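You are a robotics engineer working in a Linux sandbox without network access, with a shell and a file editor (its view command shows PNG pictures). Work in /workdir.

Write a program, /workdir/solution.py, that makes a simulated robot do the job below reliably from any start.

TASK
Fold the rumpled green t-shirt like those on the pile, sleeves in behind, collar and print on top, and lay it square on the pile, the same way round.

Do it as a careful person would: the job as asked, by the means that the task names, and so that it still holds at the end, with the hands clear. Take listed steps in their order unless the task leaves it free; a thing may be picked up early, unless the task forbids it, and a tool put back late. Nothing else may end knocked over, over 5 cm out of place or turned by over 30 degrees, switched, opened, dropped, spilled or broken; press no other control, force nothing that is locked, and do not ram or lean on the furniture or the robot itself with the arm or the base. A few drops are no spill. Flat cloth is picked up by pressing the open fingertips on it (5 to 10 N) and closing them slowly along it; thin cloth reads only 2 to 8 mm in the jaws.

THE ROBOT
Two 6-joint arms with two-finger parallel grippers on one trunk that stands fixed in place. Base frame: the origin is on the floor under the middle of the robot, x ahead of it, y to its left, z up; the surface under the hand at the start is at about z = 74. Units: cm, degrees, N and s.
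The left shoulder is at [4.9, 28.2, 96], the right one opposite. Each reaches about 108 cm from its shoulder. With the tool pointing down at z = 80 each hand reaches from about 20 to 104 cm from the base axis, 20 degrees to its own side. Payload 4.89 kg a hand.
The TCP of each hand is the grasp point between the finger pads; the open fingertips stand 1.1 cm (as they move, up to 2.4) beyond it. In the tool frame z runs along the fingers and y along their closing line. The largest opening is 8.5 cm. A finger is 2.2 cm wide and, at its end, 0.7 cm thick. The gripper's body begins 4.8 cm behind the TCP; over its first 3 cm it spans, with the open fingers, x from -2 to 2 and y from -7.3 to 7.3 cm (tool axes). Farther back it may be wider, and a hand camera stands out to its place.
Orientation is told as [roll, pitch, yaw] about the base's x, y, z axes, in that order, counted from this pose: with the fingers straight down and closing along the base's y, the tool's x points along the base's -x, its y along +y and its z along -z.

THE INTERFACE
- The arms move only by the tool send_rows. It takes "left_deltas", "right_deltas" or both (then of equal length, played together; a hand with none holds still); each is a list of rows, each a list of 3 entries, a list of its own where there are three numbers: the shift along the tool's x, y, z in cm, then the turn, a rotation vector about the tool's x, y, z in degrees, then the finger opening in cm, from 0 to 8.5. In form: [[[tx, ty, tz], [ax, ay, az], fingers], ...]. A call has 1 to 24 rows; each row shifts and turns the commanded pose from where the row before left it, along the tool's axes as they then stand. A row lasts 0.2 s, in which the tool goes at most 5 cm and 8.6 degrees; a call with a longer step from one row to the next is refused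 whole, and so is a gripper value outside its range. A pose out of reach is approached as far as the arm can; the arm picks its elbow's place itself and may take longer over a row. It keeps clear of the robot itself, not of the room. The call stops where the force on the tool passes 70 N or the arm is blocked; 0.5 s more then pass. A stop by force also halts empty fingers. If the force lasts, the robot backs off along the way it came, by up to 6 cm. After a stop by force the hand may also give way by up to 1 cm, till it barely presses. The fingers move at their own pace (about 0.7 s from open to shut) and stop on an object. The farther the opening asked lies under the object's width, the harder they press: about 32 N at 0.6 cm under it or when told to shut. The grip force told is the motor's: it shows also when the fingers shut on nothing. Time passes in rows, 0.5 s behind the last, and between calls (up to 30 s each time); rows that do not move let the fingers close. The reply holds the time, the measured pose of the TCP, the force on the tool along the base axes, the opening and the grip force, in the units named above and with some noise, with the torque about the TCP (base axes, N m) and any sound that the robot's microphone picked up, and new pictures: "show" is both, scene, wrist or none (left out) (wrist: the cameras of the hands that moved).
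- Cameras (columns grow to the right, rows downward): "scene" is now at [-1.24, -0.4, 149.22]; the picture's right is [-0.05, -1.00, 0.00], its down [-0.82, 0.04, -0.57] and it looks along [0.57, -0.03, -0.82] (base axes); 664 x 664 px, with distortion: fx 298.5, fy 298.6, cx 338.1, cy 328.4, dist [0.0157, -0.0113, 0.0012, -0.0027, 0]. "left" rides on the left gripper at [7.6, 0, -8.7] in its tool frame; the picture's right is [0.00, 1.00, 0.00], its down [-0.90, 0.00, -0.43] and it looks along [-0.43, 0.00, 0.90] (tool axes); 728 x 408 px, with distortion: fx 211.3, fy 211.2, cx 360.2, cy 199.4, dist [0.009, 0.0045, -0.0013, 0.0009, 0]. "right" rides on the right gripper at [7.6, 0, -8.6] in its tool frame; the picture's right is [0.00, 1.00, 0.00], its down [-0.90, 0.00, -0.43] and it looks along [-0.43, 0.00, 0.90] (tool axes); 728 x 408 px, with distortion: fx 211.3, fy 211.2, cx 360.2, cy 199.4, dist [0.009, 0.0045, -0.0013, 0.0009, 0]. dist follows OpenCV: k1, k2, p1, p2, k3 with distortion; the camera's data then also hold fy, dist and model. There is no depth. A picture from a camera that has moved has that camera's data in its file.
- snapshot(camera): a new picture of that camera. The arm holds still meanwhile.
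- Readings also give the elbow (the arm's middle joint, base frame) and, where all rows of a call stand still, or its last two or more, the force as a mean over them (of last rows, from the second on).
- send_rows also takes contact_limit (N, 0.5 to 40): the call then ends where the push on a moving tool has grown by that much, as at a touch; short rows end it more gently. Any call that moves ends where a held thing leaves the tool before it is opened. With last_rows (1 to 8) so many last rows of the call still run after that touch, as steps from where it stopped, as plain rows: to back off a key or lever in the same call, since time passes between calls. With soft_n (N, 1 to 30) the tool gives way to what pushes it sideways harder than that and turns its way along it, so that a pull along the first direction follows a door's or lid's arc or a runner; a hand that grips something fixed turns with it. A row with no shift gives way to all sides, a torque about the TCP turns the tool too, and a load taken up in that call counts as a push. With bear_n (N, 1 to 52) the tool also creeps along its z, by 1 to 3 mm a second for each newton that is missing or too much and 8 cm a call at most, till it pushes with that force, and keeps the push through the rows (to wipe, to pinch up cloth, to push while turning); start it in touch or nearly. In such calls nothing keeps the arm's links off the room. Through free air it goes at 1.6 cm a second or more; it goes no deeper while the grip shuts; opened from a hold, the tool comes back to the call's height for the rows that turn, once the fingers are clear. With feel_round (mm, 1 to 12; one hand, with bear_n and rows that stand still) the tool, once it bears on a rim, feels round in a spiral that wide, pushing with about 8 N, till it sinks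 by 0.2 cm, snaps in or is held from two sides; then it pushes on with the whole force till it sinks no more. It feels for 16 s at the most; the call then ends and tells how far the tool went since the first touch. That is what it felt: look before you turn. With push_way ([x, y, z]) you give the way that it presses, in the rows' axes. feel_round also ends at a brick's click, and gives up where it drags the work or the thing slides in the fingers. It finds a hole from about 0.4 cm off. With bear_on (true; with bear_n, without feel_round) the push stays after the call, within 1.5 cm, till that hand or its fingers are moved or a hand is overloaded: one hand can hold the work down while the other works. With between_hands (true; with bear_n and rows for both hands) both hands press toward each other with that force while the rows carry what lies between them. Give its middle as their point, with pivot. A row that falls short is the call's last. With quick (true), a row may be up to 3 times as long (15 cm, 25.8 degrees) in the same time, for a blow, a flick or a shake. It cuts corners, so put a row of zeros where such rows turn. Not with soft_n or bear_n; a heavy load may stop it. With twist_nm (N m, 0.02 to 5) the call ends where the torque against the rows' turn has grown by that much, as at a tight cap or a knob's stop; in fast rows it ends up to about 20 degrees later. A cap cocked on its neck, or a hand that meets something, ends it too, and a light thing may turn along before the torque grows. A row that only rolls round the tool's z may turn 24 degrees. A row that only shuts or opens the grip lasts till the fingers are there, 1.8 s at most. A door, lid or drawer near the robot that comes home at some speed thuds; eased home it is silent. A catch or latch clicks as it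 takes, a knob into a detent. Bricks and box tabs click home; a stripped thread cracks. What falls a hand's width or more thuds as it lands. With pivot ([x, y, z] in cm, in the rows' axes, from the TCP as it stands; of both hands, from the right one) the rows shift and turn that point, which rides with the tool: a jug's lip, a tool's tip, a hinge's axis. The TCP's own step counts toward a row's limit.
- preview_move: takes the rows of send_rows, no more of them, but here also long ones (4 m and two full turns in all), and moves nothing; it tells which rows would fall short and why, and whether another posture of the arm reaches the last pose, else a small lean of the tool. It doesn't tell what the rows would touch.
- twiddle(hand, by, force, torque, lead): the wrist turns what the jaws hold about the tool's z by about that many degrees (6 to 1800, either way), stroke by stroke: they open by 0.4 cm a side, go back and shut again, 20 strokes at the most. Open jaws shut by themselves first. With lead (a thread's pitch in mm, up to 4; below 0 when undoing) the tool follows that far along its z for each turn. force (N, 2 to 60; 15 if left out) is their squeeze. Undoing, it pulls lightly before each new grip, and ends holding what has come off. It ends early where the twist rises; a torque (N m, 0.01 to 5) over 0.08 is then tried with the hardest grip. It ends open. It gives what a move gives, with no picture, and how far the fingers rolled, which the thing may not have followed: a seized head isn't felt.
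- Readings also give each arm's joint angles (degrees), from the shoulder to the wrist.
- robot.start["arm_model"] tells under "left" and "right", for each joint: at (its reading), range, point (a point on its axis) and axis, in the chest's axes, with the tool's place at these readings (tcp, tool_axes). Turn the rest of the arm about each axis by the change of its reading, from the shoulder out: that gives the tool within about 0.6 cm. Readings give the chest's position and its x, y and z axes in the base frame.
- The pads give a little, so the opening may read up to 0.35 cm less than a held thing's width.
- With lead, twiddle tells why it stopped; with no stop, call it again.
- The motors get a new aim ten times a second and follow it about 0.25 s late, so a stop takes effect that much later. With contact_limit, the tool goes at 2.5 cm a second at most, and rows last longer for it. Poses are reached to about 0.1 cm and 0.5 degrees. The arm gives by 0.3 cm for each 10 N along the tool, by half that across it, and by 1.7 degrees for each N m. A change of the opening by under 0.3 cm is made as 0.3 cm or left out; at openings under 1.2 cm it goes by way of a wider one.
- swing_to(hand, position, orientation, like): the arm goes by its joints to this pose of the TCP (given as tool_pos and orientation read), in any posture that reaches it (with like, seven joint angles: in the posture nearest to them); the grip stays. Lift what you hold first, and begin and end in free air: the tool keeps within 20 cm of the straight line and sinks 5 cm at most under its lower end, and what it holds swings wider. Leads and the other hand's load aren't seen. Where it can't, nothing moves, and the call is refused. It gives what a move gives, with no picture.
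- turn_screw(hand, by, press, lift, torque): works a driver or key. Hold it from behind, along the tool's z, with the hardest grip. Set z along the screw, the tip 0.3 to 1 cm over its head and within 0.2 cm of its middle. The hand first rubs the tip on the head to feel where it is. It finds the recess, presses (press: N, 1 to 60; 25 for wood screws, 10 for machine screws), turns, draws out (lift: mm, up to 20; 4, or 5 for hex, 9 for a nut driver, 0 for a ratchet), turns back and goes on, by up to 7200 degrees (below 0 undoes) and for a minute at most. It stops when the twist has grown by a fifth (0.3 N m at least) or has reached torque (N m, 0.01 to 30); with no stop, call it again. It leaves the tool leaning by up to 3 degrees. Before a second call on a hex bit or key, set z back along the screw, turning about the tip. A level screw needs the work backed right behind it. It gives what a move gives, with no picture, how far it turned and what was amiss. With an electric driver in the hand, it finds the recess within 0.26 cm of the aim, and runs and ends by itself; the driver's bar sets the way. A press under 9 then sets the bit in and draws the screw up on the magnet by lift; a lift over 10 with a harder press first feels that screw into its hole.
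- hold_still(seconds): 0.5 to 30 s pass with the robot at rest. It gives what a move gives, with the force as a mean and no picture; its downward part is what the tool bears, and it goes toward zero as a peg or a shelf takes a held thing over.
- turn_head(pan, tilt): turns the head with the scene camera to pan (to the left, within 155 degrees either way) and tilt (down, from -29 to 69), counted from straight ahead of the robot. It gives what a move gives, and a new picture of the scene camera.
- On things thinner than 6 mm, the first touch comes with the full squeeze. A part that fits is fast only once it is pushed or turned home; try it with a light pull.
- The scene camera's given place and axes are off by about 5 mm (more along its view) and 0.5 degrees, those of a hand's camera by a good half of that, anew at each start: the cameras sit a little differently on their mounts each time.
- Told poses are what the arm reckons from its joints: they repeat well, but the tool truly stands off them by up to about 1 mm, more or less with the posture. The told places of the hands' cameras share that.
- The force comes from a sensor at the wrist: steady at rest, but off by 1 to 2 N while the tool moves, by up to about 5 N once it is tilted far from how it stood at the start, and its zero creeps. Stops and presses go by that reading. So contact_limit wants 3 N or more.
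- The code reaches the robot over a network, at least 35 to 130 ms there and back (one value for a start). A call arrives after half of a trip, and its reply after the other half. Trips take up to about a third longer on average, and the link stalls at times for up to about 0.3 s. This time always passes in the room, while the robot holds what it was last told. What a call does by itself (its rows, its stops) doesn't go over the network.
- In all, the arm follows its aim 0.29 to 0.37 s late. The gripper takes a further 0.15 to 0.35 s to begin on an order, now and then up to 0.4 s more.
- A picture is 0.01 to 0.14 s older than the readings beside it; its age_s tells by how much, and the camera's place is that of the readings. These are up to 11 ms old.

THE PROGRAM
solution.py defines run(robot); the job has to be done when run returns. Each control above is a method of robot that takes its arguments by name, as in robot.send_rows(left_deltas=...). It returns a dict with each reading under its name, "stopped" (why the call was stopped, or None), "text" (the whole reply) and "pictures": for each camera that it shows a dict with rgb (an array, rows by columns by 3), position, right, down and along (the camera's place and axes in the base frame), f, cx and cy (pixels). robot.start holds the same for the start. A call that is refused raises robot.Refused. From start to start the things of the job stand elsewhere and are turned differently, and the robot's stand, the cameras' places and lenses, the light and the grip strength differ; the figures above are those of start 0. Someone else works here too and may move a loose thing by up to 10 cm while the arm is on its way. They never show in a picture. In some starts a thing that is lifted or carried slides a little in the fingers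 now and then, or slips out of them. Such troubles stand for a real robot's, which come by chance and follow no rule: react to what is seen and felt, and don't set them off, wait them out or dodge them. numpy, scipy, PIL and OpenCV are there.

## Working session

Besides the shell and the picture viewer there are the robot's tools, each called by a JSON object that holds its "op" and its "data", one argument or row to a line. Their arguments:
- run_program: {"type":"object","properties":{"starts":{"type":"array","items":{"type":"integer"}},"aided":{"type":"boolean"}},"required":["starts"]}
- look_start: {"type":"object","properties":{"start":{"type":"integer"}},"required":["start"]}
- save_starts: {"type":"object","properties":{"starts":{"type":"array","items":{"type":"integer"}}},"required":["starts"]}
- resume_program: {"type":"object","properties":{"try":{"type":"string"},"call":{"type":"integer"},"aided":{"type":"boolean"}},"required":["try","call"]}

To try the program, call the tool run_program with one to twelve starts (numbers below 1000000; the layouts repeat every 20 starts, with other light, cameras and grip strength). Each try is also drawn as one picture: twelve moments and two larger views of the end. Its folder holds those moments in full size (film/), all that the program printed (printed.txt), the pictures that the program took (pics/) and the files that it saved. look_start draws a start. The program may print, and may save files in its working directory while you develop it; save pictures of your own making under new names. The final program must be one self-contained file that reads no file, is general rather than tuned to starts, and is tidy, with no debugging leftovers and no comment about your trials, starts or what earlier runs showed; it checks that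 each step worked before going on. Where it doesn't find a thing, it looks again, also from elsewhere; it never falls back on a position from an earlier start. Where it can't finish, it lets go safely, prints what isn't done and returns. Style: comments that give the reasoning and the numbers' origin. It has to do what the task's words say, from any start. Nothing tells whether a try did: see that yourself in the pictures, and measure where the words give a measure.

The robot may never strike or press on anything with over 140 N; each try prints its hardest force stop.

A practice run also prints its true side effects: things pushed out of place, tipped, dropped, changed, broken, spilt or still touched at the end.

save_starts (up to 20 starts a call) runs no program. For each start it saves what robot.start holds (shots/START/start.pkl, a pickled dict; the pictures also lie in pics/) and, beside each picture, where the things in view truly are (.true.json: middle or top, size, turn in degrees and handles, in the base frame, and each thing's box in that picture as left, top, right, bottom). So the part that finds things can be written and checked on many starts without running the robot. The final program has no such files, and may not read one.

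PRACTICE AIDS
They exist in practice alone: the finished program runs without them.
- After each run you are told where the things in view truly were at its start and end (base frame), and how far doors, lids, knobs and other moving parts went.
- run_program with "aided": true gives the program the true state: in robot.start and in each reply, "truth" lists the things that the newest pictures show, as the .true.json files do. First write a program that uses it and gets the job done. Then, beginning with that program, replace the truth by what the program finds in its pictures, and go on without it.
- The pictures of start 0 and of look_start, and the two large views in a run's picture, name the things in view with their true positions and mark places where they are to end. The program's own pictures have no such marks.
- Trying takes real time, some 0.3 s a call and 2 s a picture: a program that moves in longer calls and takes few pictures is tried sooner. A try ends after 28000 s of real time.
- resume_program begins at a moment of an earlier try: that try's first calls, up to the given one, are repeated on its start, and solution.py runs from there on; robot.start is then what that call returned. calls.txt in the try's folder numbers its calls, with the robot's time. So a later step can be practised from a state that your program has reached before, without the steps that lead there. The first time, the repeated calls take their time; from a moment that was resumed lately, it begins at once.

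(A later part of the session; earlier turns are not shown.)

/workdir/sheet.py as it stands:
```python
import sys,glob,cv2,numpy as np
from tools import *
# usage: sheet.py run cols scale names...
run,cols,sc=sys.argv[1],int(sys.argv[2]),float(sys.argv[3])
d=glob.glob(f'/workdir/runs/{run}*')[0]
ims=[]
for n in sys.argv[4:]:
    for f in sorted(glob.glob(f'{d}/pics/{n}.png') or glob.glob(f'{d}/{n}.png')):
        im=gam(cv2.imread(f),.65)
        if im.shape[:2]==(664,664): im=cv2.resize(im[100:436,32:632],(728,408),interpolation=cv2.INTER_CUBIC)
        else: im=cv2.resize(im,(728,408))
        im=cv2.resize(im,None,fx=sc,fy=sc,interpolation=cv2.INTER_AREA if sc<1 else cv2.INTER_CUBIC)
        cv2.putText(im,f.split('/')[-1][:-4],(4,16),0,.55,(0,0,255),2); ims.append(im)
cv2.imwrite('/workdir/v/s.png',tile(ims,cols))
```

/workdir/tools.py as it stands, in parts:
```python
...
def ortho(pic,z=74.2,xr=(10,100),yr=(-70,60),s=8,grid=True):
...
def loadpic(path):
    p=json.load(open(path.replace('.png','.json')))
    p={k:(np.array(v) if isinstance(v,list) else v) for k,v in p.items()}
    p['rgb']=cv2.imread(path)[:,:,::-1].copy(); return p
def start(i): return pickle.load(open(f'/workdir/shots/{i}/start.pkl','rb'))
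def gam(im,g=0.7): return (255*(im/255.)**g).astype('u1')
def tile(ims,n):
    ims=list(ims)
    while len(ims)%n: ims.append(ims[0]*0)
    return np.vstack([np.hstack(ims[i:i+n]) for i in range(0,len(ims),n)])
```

View /workdir/v/s.png

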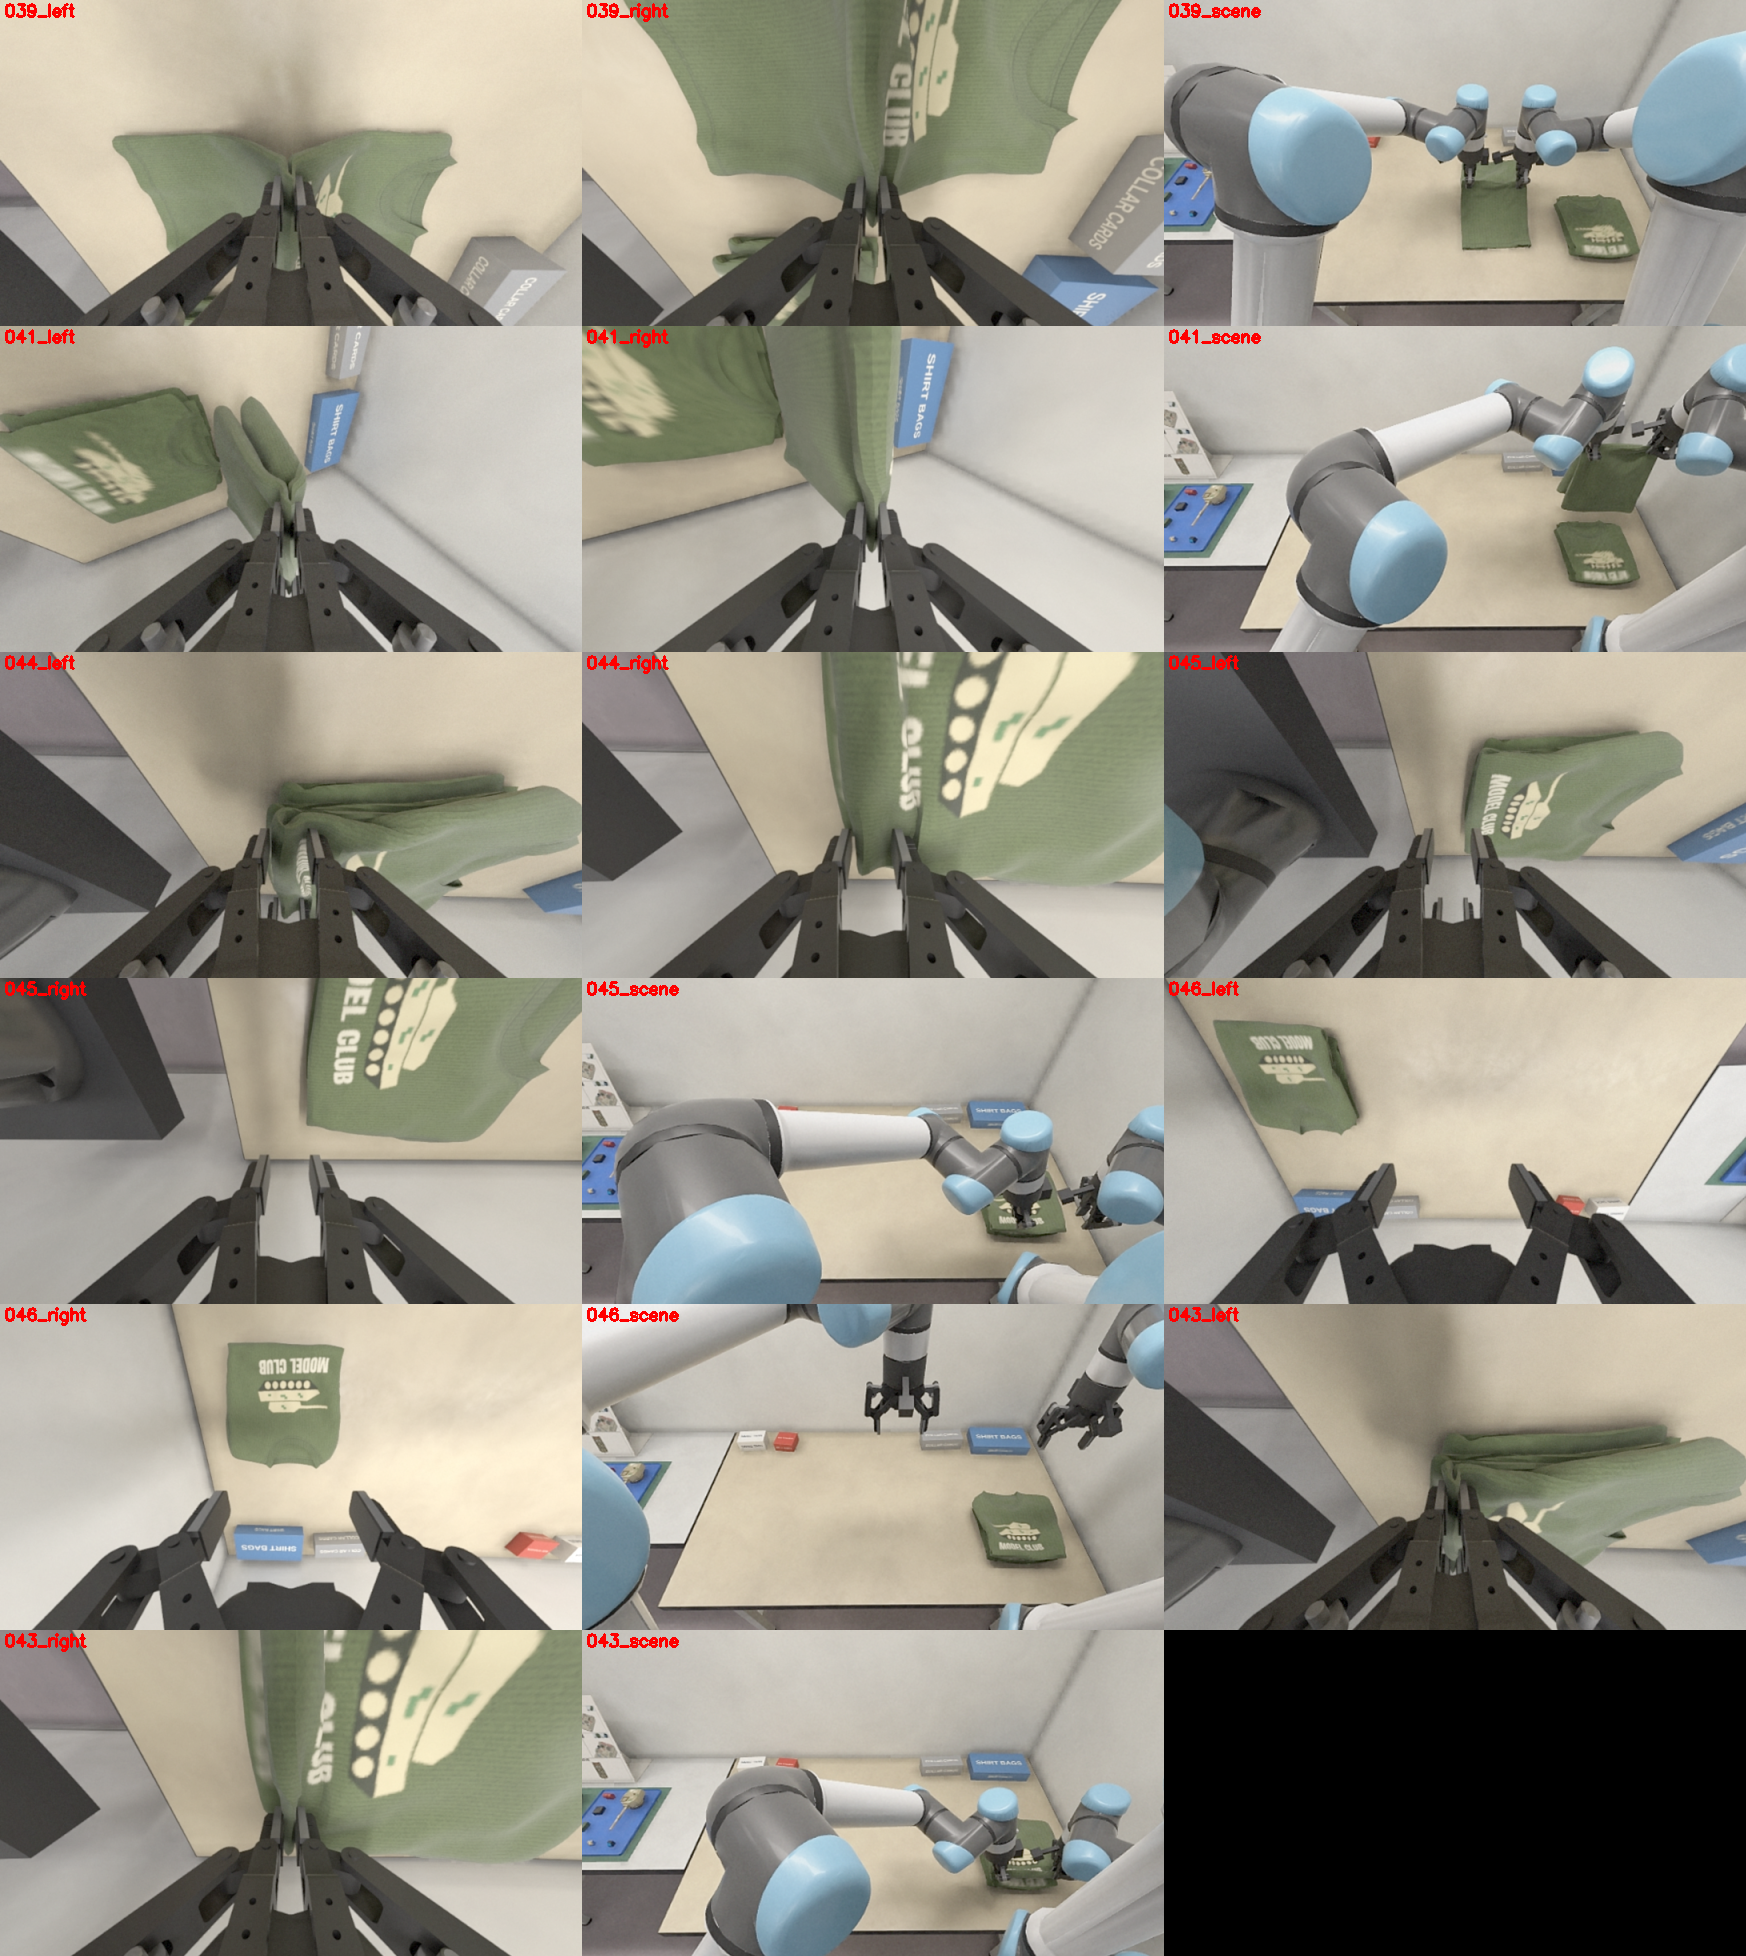

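```bash
cd /workdir && cat > t.py <<'E'
from tools import *
d='runs/006_start3/pics/'
ims=[gam(ortho(loadpic(d+'046_right.png'),z=78.8,xr=(30,68),yr=(-62,-24),s=16),.6),gam(ortho(loadpic(d+'033_right.png'),z=78.1,xr=(30,68),yr=(-62,-24),s=16),.6),gam(ortho(loadpic(d+'033_scene.png'),z=78.1,xr=(30,68),yr=(-62,-24),s=16),.6)]
a=tile(ims,3)
b=gam(cv2.resize(cv2.imread(d+'047_right.png'),None,fx=2.5,fy=2.5),.6)
b=cv2.resize(b,(a.shape[1],b.shape[0]))
cv2.imwrite('v/a2.png',np.vstack([a,b[:700]]))
E
python3 t.py; python3 - <<'E'
import pickle
s=pickle.load(open('/workdir/shots/3/start.pkl','rb')); print(s.keys())
import glob,json
for t in json.load(open(glob.glob('/workdir/shots/3/pics/*scene.true.json')[0])): print(t)
E
```

```text
dict_keys(['stopped', 'text', 'time_s', 'left_tool_pos', 'left_orientation', 'left_contact_force', 'left_ft_torque', 'left_width', 'left_grip_force', 'left_joint angles', 'left_elbow', 'right_tool_pos', 'right_orientation', 'right_contact_force', 'right_ft_torque', 'right_width', 'right_grip_force', 'right_joint angles', 'right_elbow', 'chest position', 'chest axes', 'head pan, tilt', 'pictures', 'arm_model'])
time_s
things
```

View /workdir/v/a2.png

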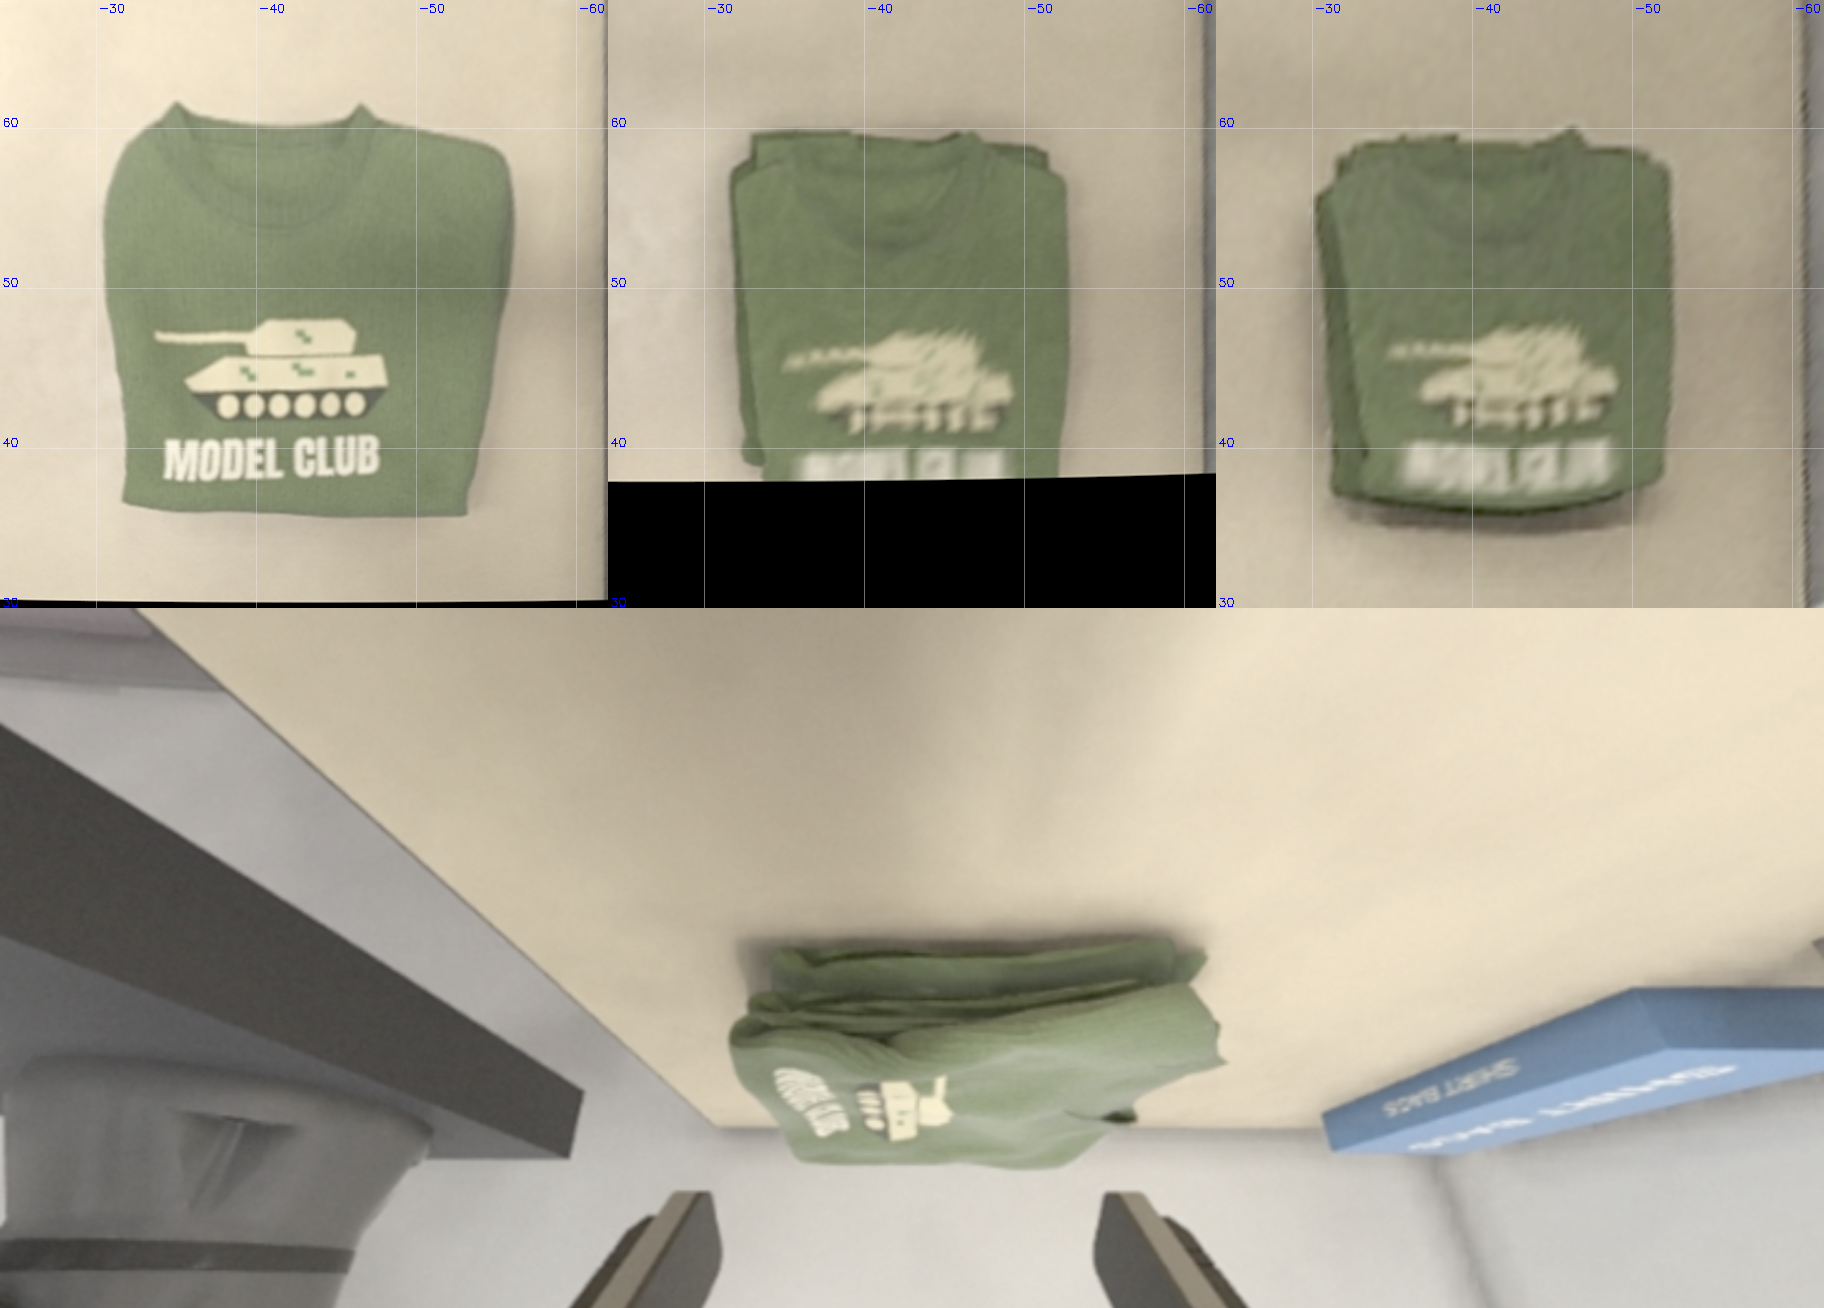

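```bash
cd /workdir && cat > t.py <<'E'
from tools import *
def crop(f,x0,x1,y0,y1,s): 
    im=gam(cv2.imread(f),.55)[y0:y1,x0:x1]; im=cv2.resize(im,(600,600),interpolation=cv2.INTER_CUBIC); cv2.putText(im,f[5:].replace('/pics',''),(4,16),0,.55,(0,0,255),2); return im
d='runs/006_start3/pics/'
ims=[crop(d+'040_scene.png',310,450,190,330,4),crop(d+'040_left.png',264,464,80,280,4),crop(d+'040_right.png',214,514,0,300,4),
crop(d+'041_scene.png',420,560,190,330,4),crop(d+'042_left.png',204,504,0,300,4),crop(d+'042_scene.png',420,560,240,380,4),
crop('runs/004_start3/pics/006_scene.png',210,470,100,360,4),crop('runs/004_start7/pics/006_scene.png',210,470,100,360,4),crop('runs/004_start2/pics/006_scene.png',210,470,100,360,4)]
cv2.imwrite('v/a2.png',tile(ims,3))
E
python3 t.py
```

```text
(no output)
```

View /workdir/v/a2.png

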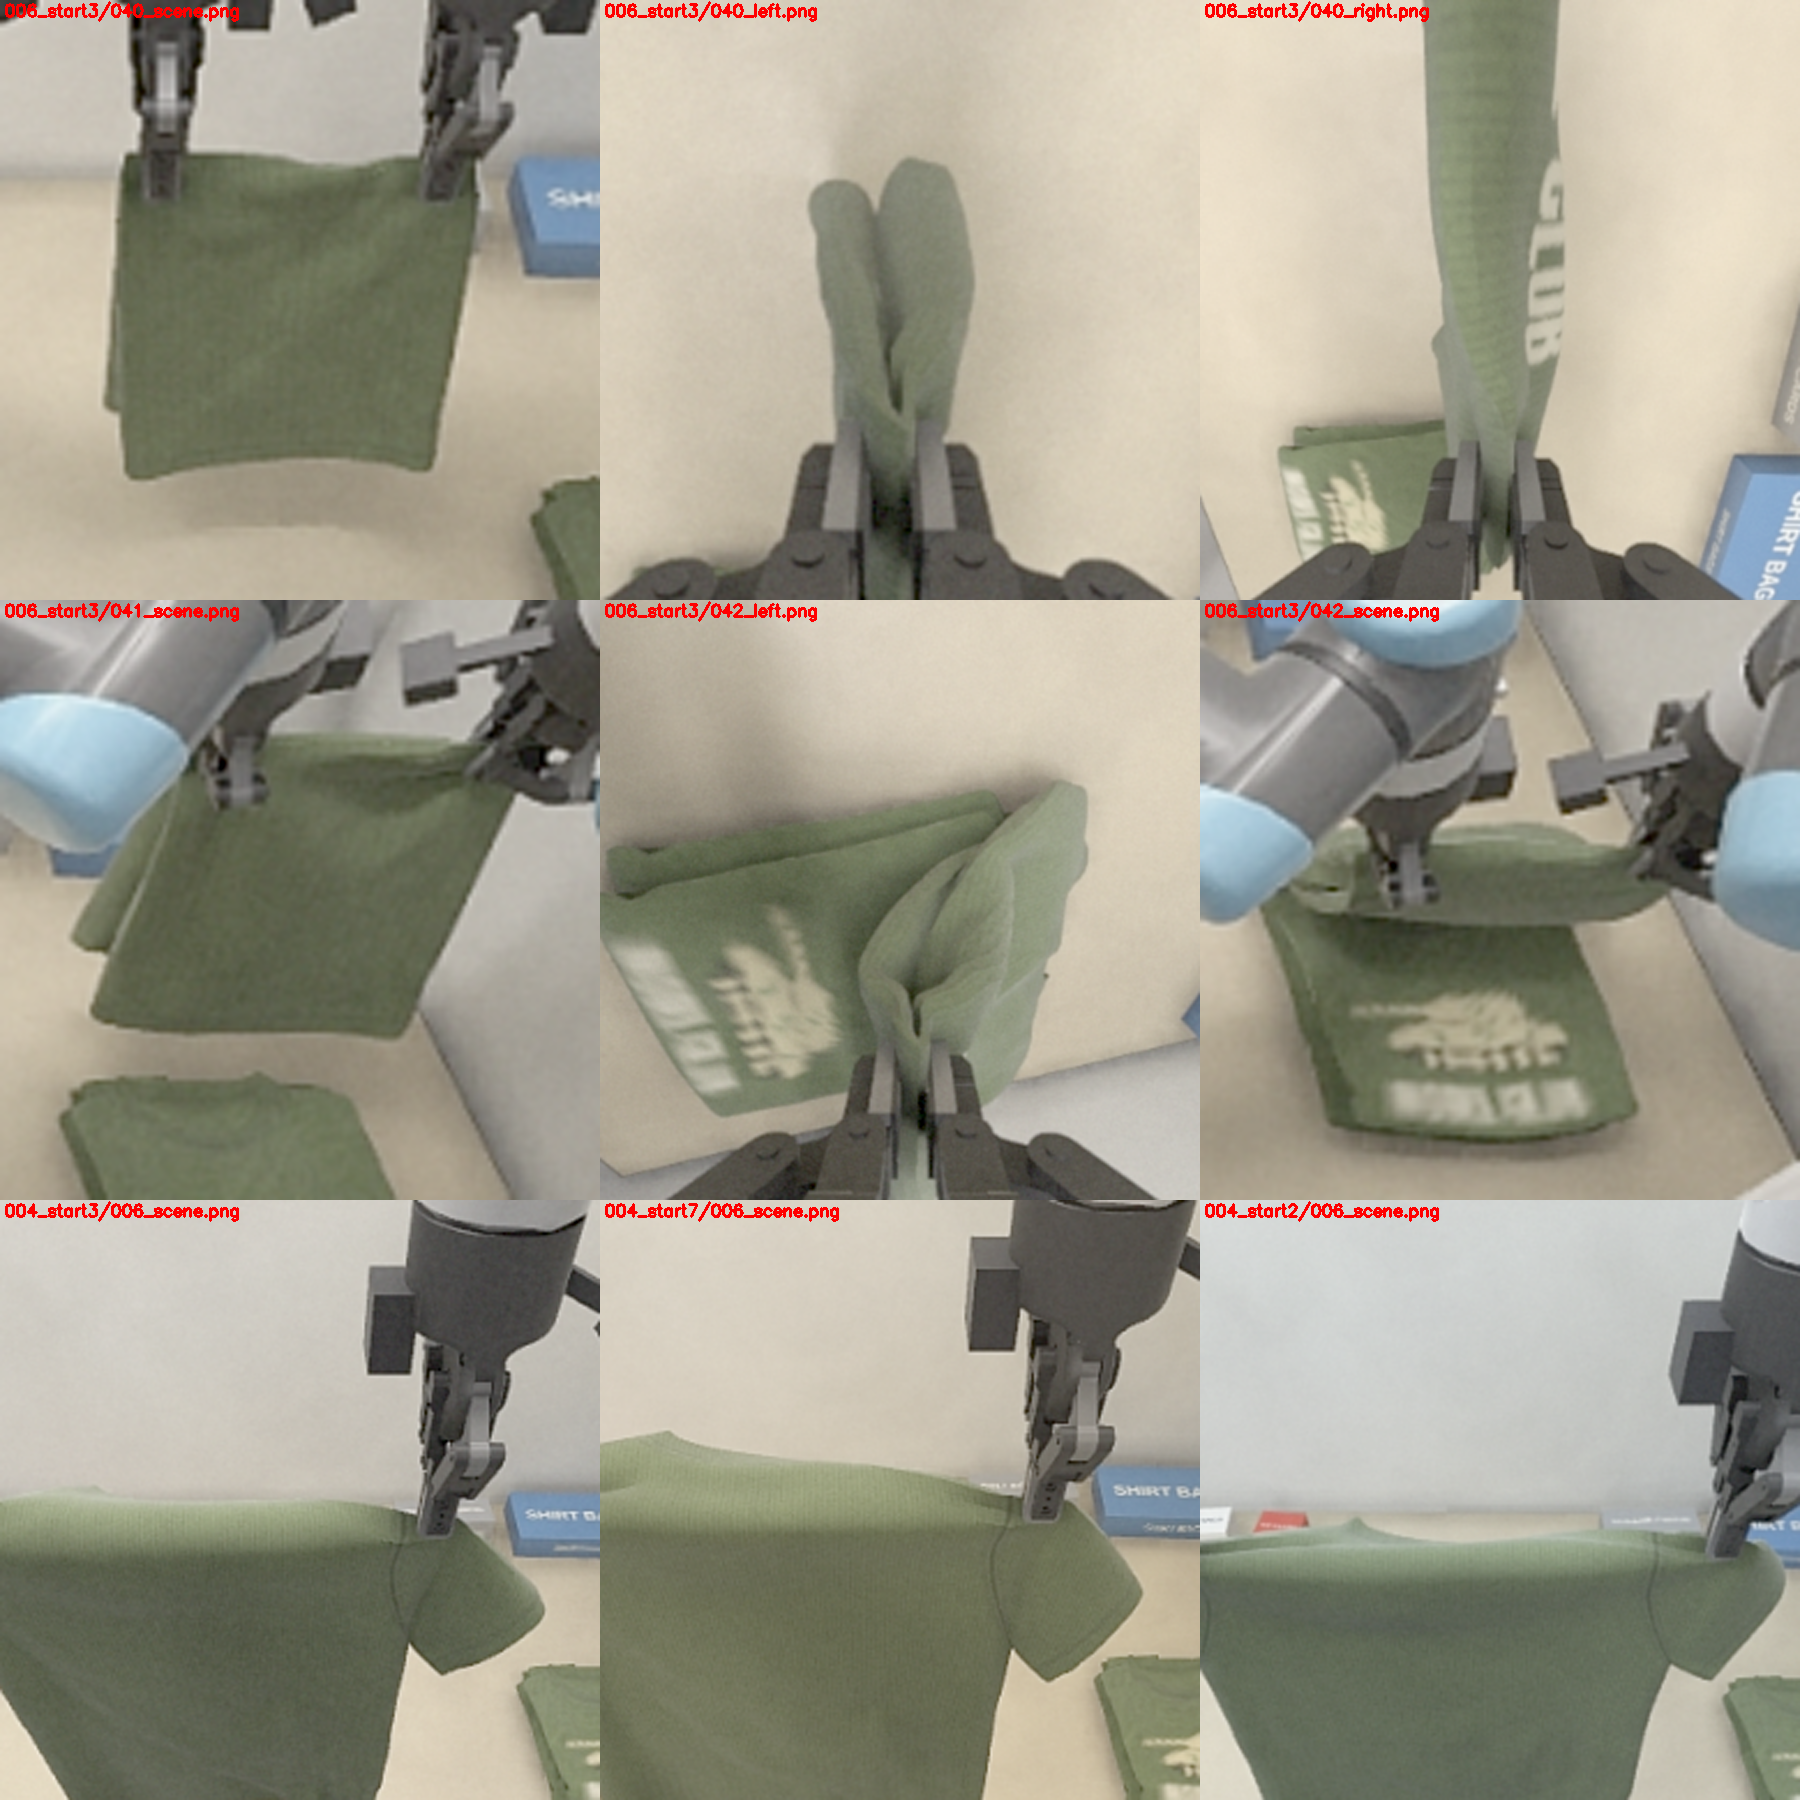

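```bash
cd /workdir && grep -h -A1 "survey" runs/004_start{3,2,16,18}/printed.txt | grep ' T ' ; cat runs/004_start3/printed.txt | cut -c1-170 | head -32; python3 sheet.py 004_start3 3 0.8 '010_left' '012_left' '014_left' '015_left' '016_left' '017_left' '017_right' '018_left' '020_left' '022_left' '023_left' '024_left'
```

```text
   T [[36.5, -10.1, 74.2], [36.0, 24.7, 75.2], [74.0, 34.0, 74.4], [73.0, -18.6, 74.1]] [83.1, 7.8, 74.2] 75.7 0.98
   T [[35.9, -8.9, 74.2], [36.3, 12.0, 75.6], [73.8, 5.3, 76.4], [73.2, -18.2, 74.2]] [83.2, 8.4, 74.2] 76.4 0.78
   T [[35.8, -8.3, 74.2], [36.7, -17.6, 74.2], [74.5, -11.2, 74.5], [73.3, -17.5, 74.1]] [83.4, -10.2, 74.2] 76.9 0.54
   T [[37.8, -13.1, 74.3], [37.2, 22.2, 74.6], [77.6, 26.7, 74.1], [76.0, -20.9, 74.1]] [84.0, 5.0, 74.2] 76.5 0.96
   T [[37.6, -12.3, 74.2], [37.6, 10.4, 76.1], [77.6, 5.9, 75.3], [75.5, -20.9, 74.4]] [84.3, 5.9, 74.2] 77.1 0.74
   T [[37.9, -2.2, 75.0], [37.4, 9.1, 76.1], [77.5, 5.3, 75.4], [74.8, 5.6, 77.5]] [84.3, 5.1, 74.2] 77.5 0.56
   T [[38.2, -12.6, 74.2], [37.7, 23.0, 74.5], [76.8, 27.5, 74.1], [75.9, -20.3, 74.8]] [84.3, 5.5, 74.2] 76.5 0.95
   T [[37.9, -11.3, 74.3], [37.8, 8.7, 75.5], [77.0, 5.3, 76.5], [75.5, -20.1, 74.6]] [84.6, 6.2, 74.2] 77.2 0.73
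   T [[38.1, -0.3, 75.8], [37.7, 7.3, 75.5], [77.0, 4.8, 76.0], [74.5, 7.8, 76.9]] [84.6, 5.5, 74.2] 77.7 0.53
   T [[36.1, -12.0, 75.3], [35.7, 21.8, 75.3], [71.1, 24.9, 74.1], [71.2, -14.8, 74.1]] [83.0, 4.3, 74.2] 76.2 0.95
   T [[35.5, -10.5, 75.3], [36.3, 9.9, 75.6], [71.2, 7.3, 76.1], [71.2, -14.8, 74.1]] [82.8, 5.3, 74.2] 76.9 0.75
   T [[35.7, -1.4, 75.1], [36.1, 8.5, 75.6], [71.1, 6.3, 75.9], [69.7, -0.2, 77.2]] [82.6, 4.2, 74.2] 78.0 0.56
#2 hover t=4.2 real=10  l [72.5, 14.6, 80.4] w3.6/0.0 Fz-0.1 r [62.8, -14.3, 80.3] w3.6/0.1 Fz0.8
#4 pinch t=15.5 real=195  l [72.5, 14.6, 76.6] w0.48/3.9 Fz8.2 r [62.8, -14.3, 76.7] w0.31/7.9 Fz7.4
#5 lift t=20.5 real=316  l [33.8, 25.3, 123.0] w0.29/26.4 Fz-0.6 r [34.2, -9.4, 123.3] w0.29/6.8 Fz-0.3
#6 laid t=25.2 real=391  l [78.0, 25.5, 77.3] w0.29/25.4 Fz0.2 r [78.1, -9.6, 77.3] w0.29/7.2 Fz0.5
#7 open t=26.6 real=407  l [78.0, 25.5, 77.3] w2.47/0.1 Fz-0.6 r [78.1, -9.6, 77.3] w2.47/0.1 Fz0.9
#8 survey t=30.1 real=420  l [57.0, 27.8, 114.0] w8.52/0.2 Fz-0.2 r [56.9, -12.0, 114.0] w8.47/0.0 Fz0.6
   T [[36.5, -10.1, 74.2], [36.0, 24.7, 75.2], [74.0, 34.0, 74.4], [73.0, -18.6, 74.1]] [83.1, 7.8, 74.2] 75.7 0.98
frame [36.45858668  7.550214  ] 1.0039444997848102 W 34.60845951798018 L 47.85410134239619 [36.6098111  26.41239123] [ 35.67067261 -27.1793807 ]
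#9 hover t=33.7 real=426  l [72.1, 32.9, 80.3] w3.65/0.2 Fz0.5 r [38.6, 24.0, 80.4] w3.65/0.1 Fz0.8
#11 pinch t=44.2 real=539  l [72.0, 33.0, 76.6] w0.43/5.4 Fz7.9 r [38.7, 23.8, 76.7] w0.31/25.7 Fz6.7
#12 fold t=46.5 real=565  l [72.3, 18.1, 90.1] w0.41/3.5 Fz-0.2 r [38.7, 17.6, 81.5] w0.31/25.8 Fz0.7
#13 fold t=48.6 real=587  l [72.4, 4.8, 77.6] w0.41/4.2 Fz0.6 r [38.9, 12.8, 77.6] w0.31/25.5 Fz0.8
#14 open t=50.1 real=599  l [72.4, 4.8, 77.6] w2.52/0.1 Fz0.7 r [38.9, 12.8, 77.6] w2.52/0.0 Fz0.8
#15 survey t=53.7 real=612  l [57.1, 27.9, 114.2] w8.52/0.2 Fz0.1 r [57.0, -12.1, 114.0] w8.52/0.1 Fz0.0
   T [[35.9, -8.9, 74.2], [36.3, 12.0, 75.6], [73.8, 5.3, 76.4], [73.2, -18.2, 74.2]] [83.2, 8.4, 74.2] 76.4 0.78
[-16.2 -16.1 -16.1 -16.4 -16.5 -16.5 -16.4 -23.1 -26.2 -23.2] [11.  11.2 11.1 11.  10.9 11.1 10.8 10.7 10.7 10.8]
#16 hover t=57.0 real=618  l [74.2, 17.6, 80.3] w3.6/0.1 Fz0.1 r [40.2, 17.4, 80.3] w3.65/0.1 Fz0.7
#18 pinch t=68.7 real=797  l [74.4, 17.6, 76.8] w0.48/26.1 Fz6.3 r [40.4, 17.4, 76.8] w0.65/10.5 Fz7.0
#19 fold t=71.1 real=833  l [74.6, -1.6, 94.8] w0.48/25.8 Fz-0.6 r [40.6, -2.1, 95.4] w0.65/10.7 Fz0.1
#20 fold t=73.5 real=871  l [74.4, -18.5, 78.6] w0.48/26.3 Fz0.1 r [41.0, -20.0, 78.6] w0.6/9.5 Fz0.4
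#21 open t=74.9 real=884  l [74.4, -18.5, 78.6] w2.47/0.0 Fz0.7 r [41.0, -20.0, 78.5] w2.52/0.1 Fz1.0
#22 survey t=78.6 real=901  l [59.8, 13.0, 114.0] w8.52/0.1 Fz-0.5 r [59.8, -27.0, 114.0] w8.52/0.1 Fz0.2
   T [[35.8, -8.3, 74.2], [36.7, -17.6, 74.2], [74.5, -11.2, 74.5], [73.3, -17.5, 74.1]] [83.4, -10.2, 74.2] 76.9 0.54
[-29.  -28.9 -28.9 -29.  -29.1 -29.1 -29.2 -29.5 -29.8 -29.8] [-8.2 -8.3 -8.3 -8.4 -8.7 -8.5 -8.6 -8.9 -8.9 -9. ]
```

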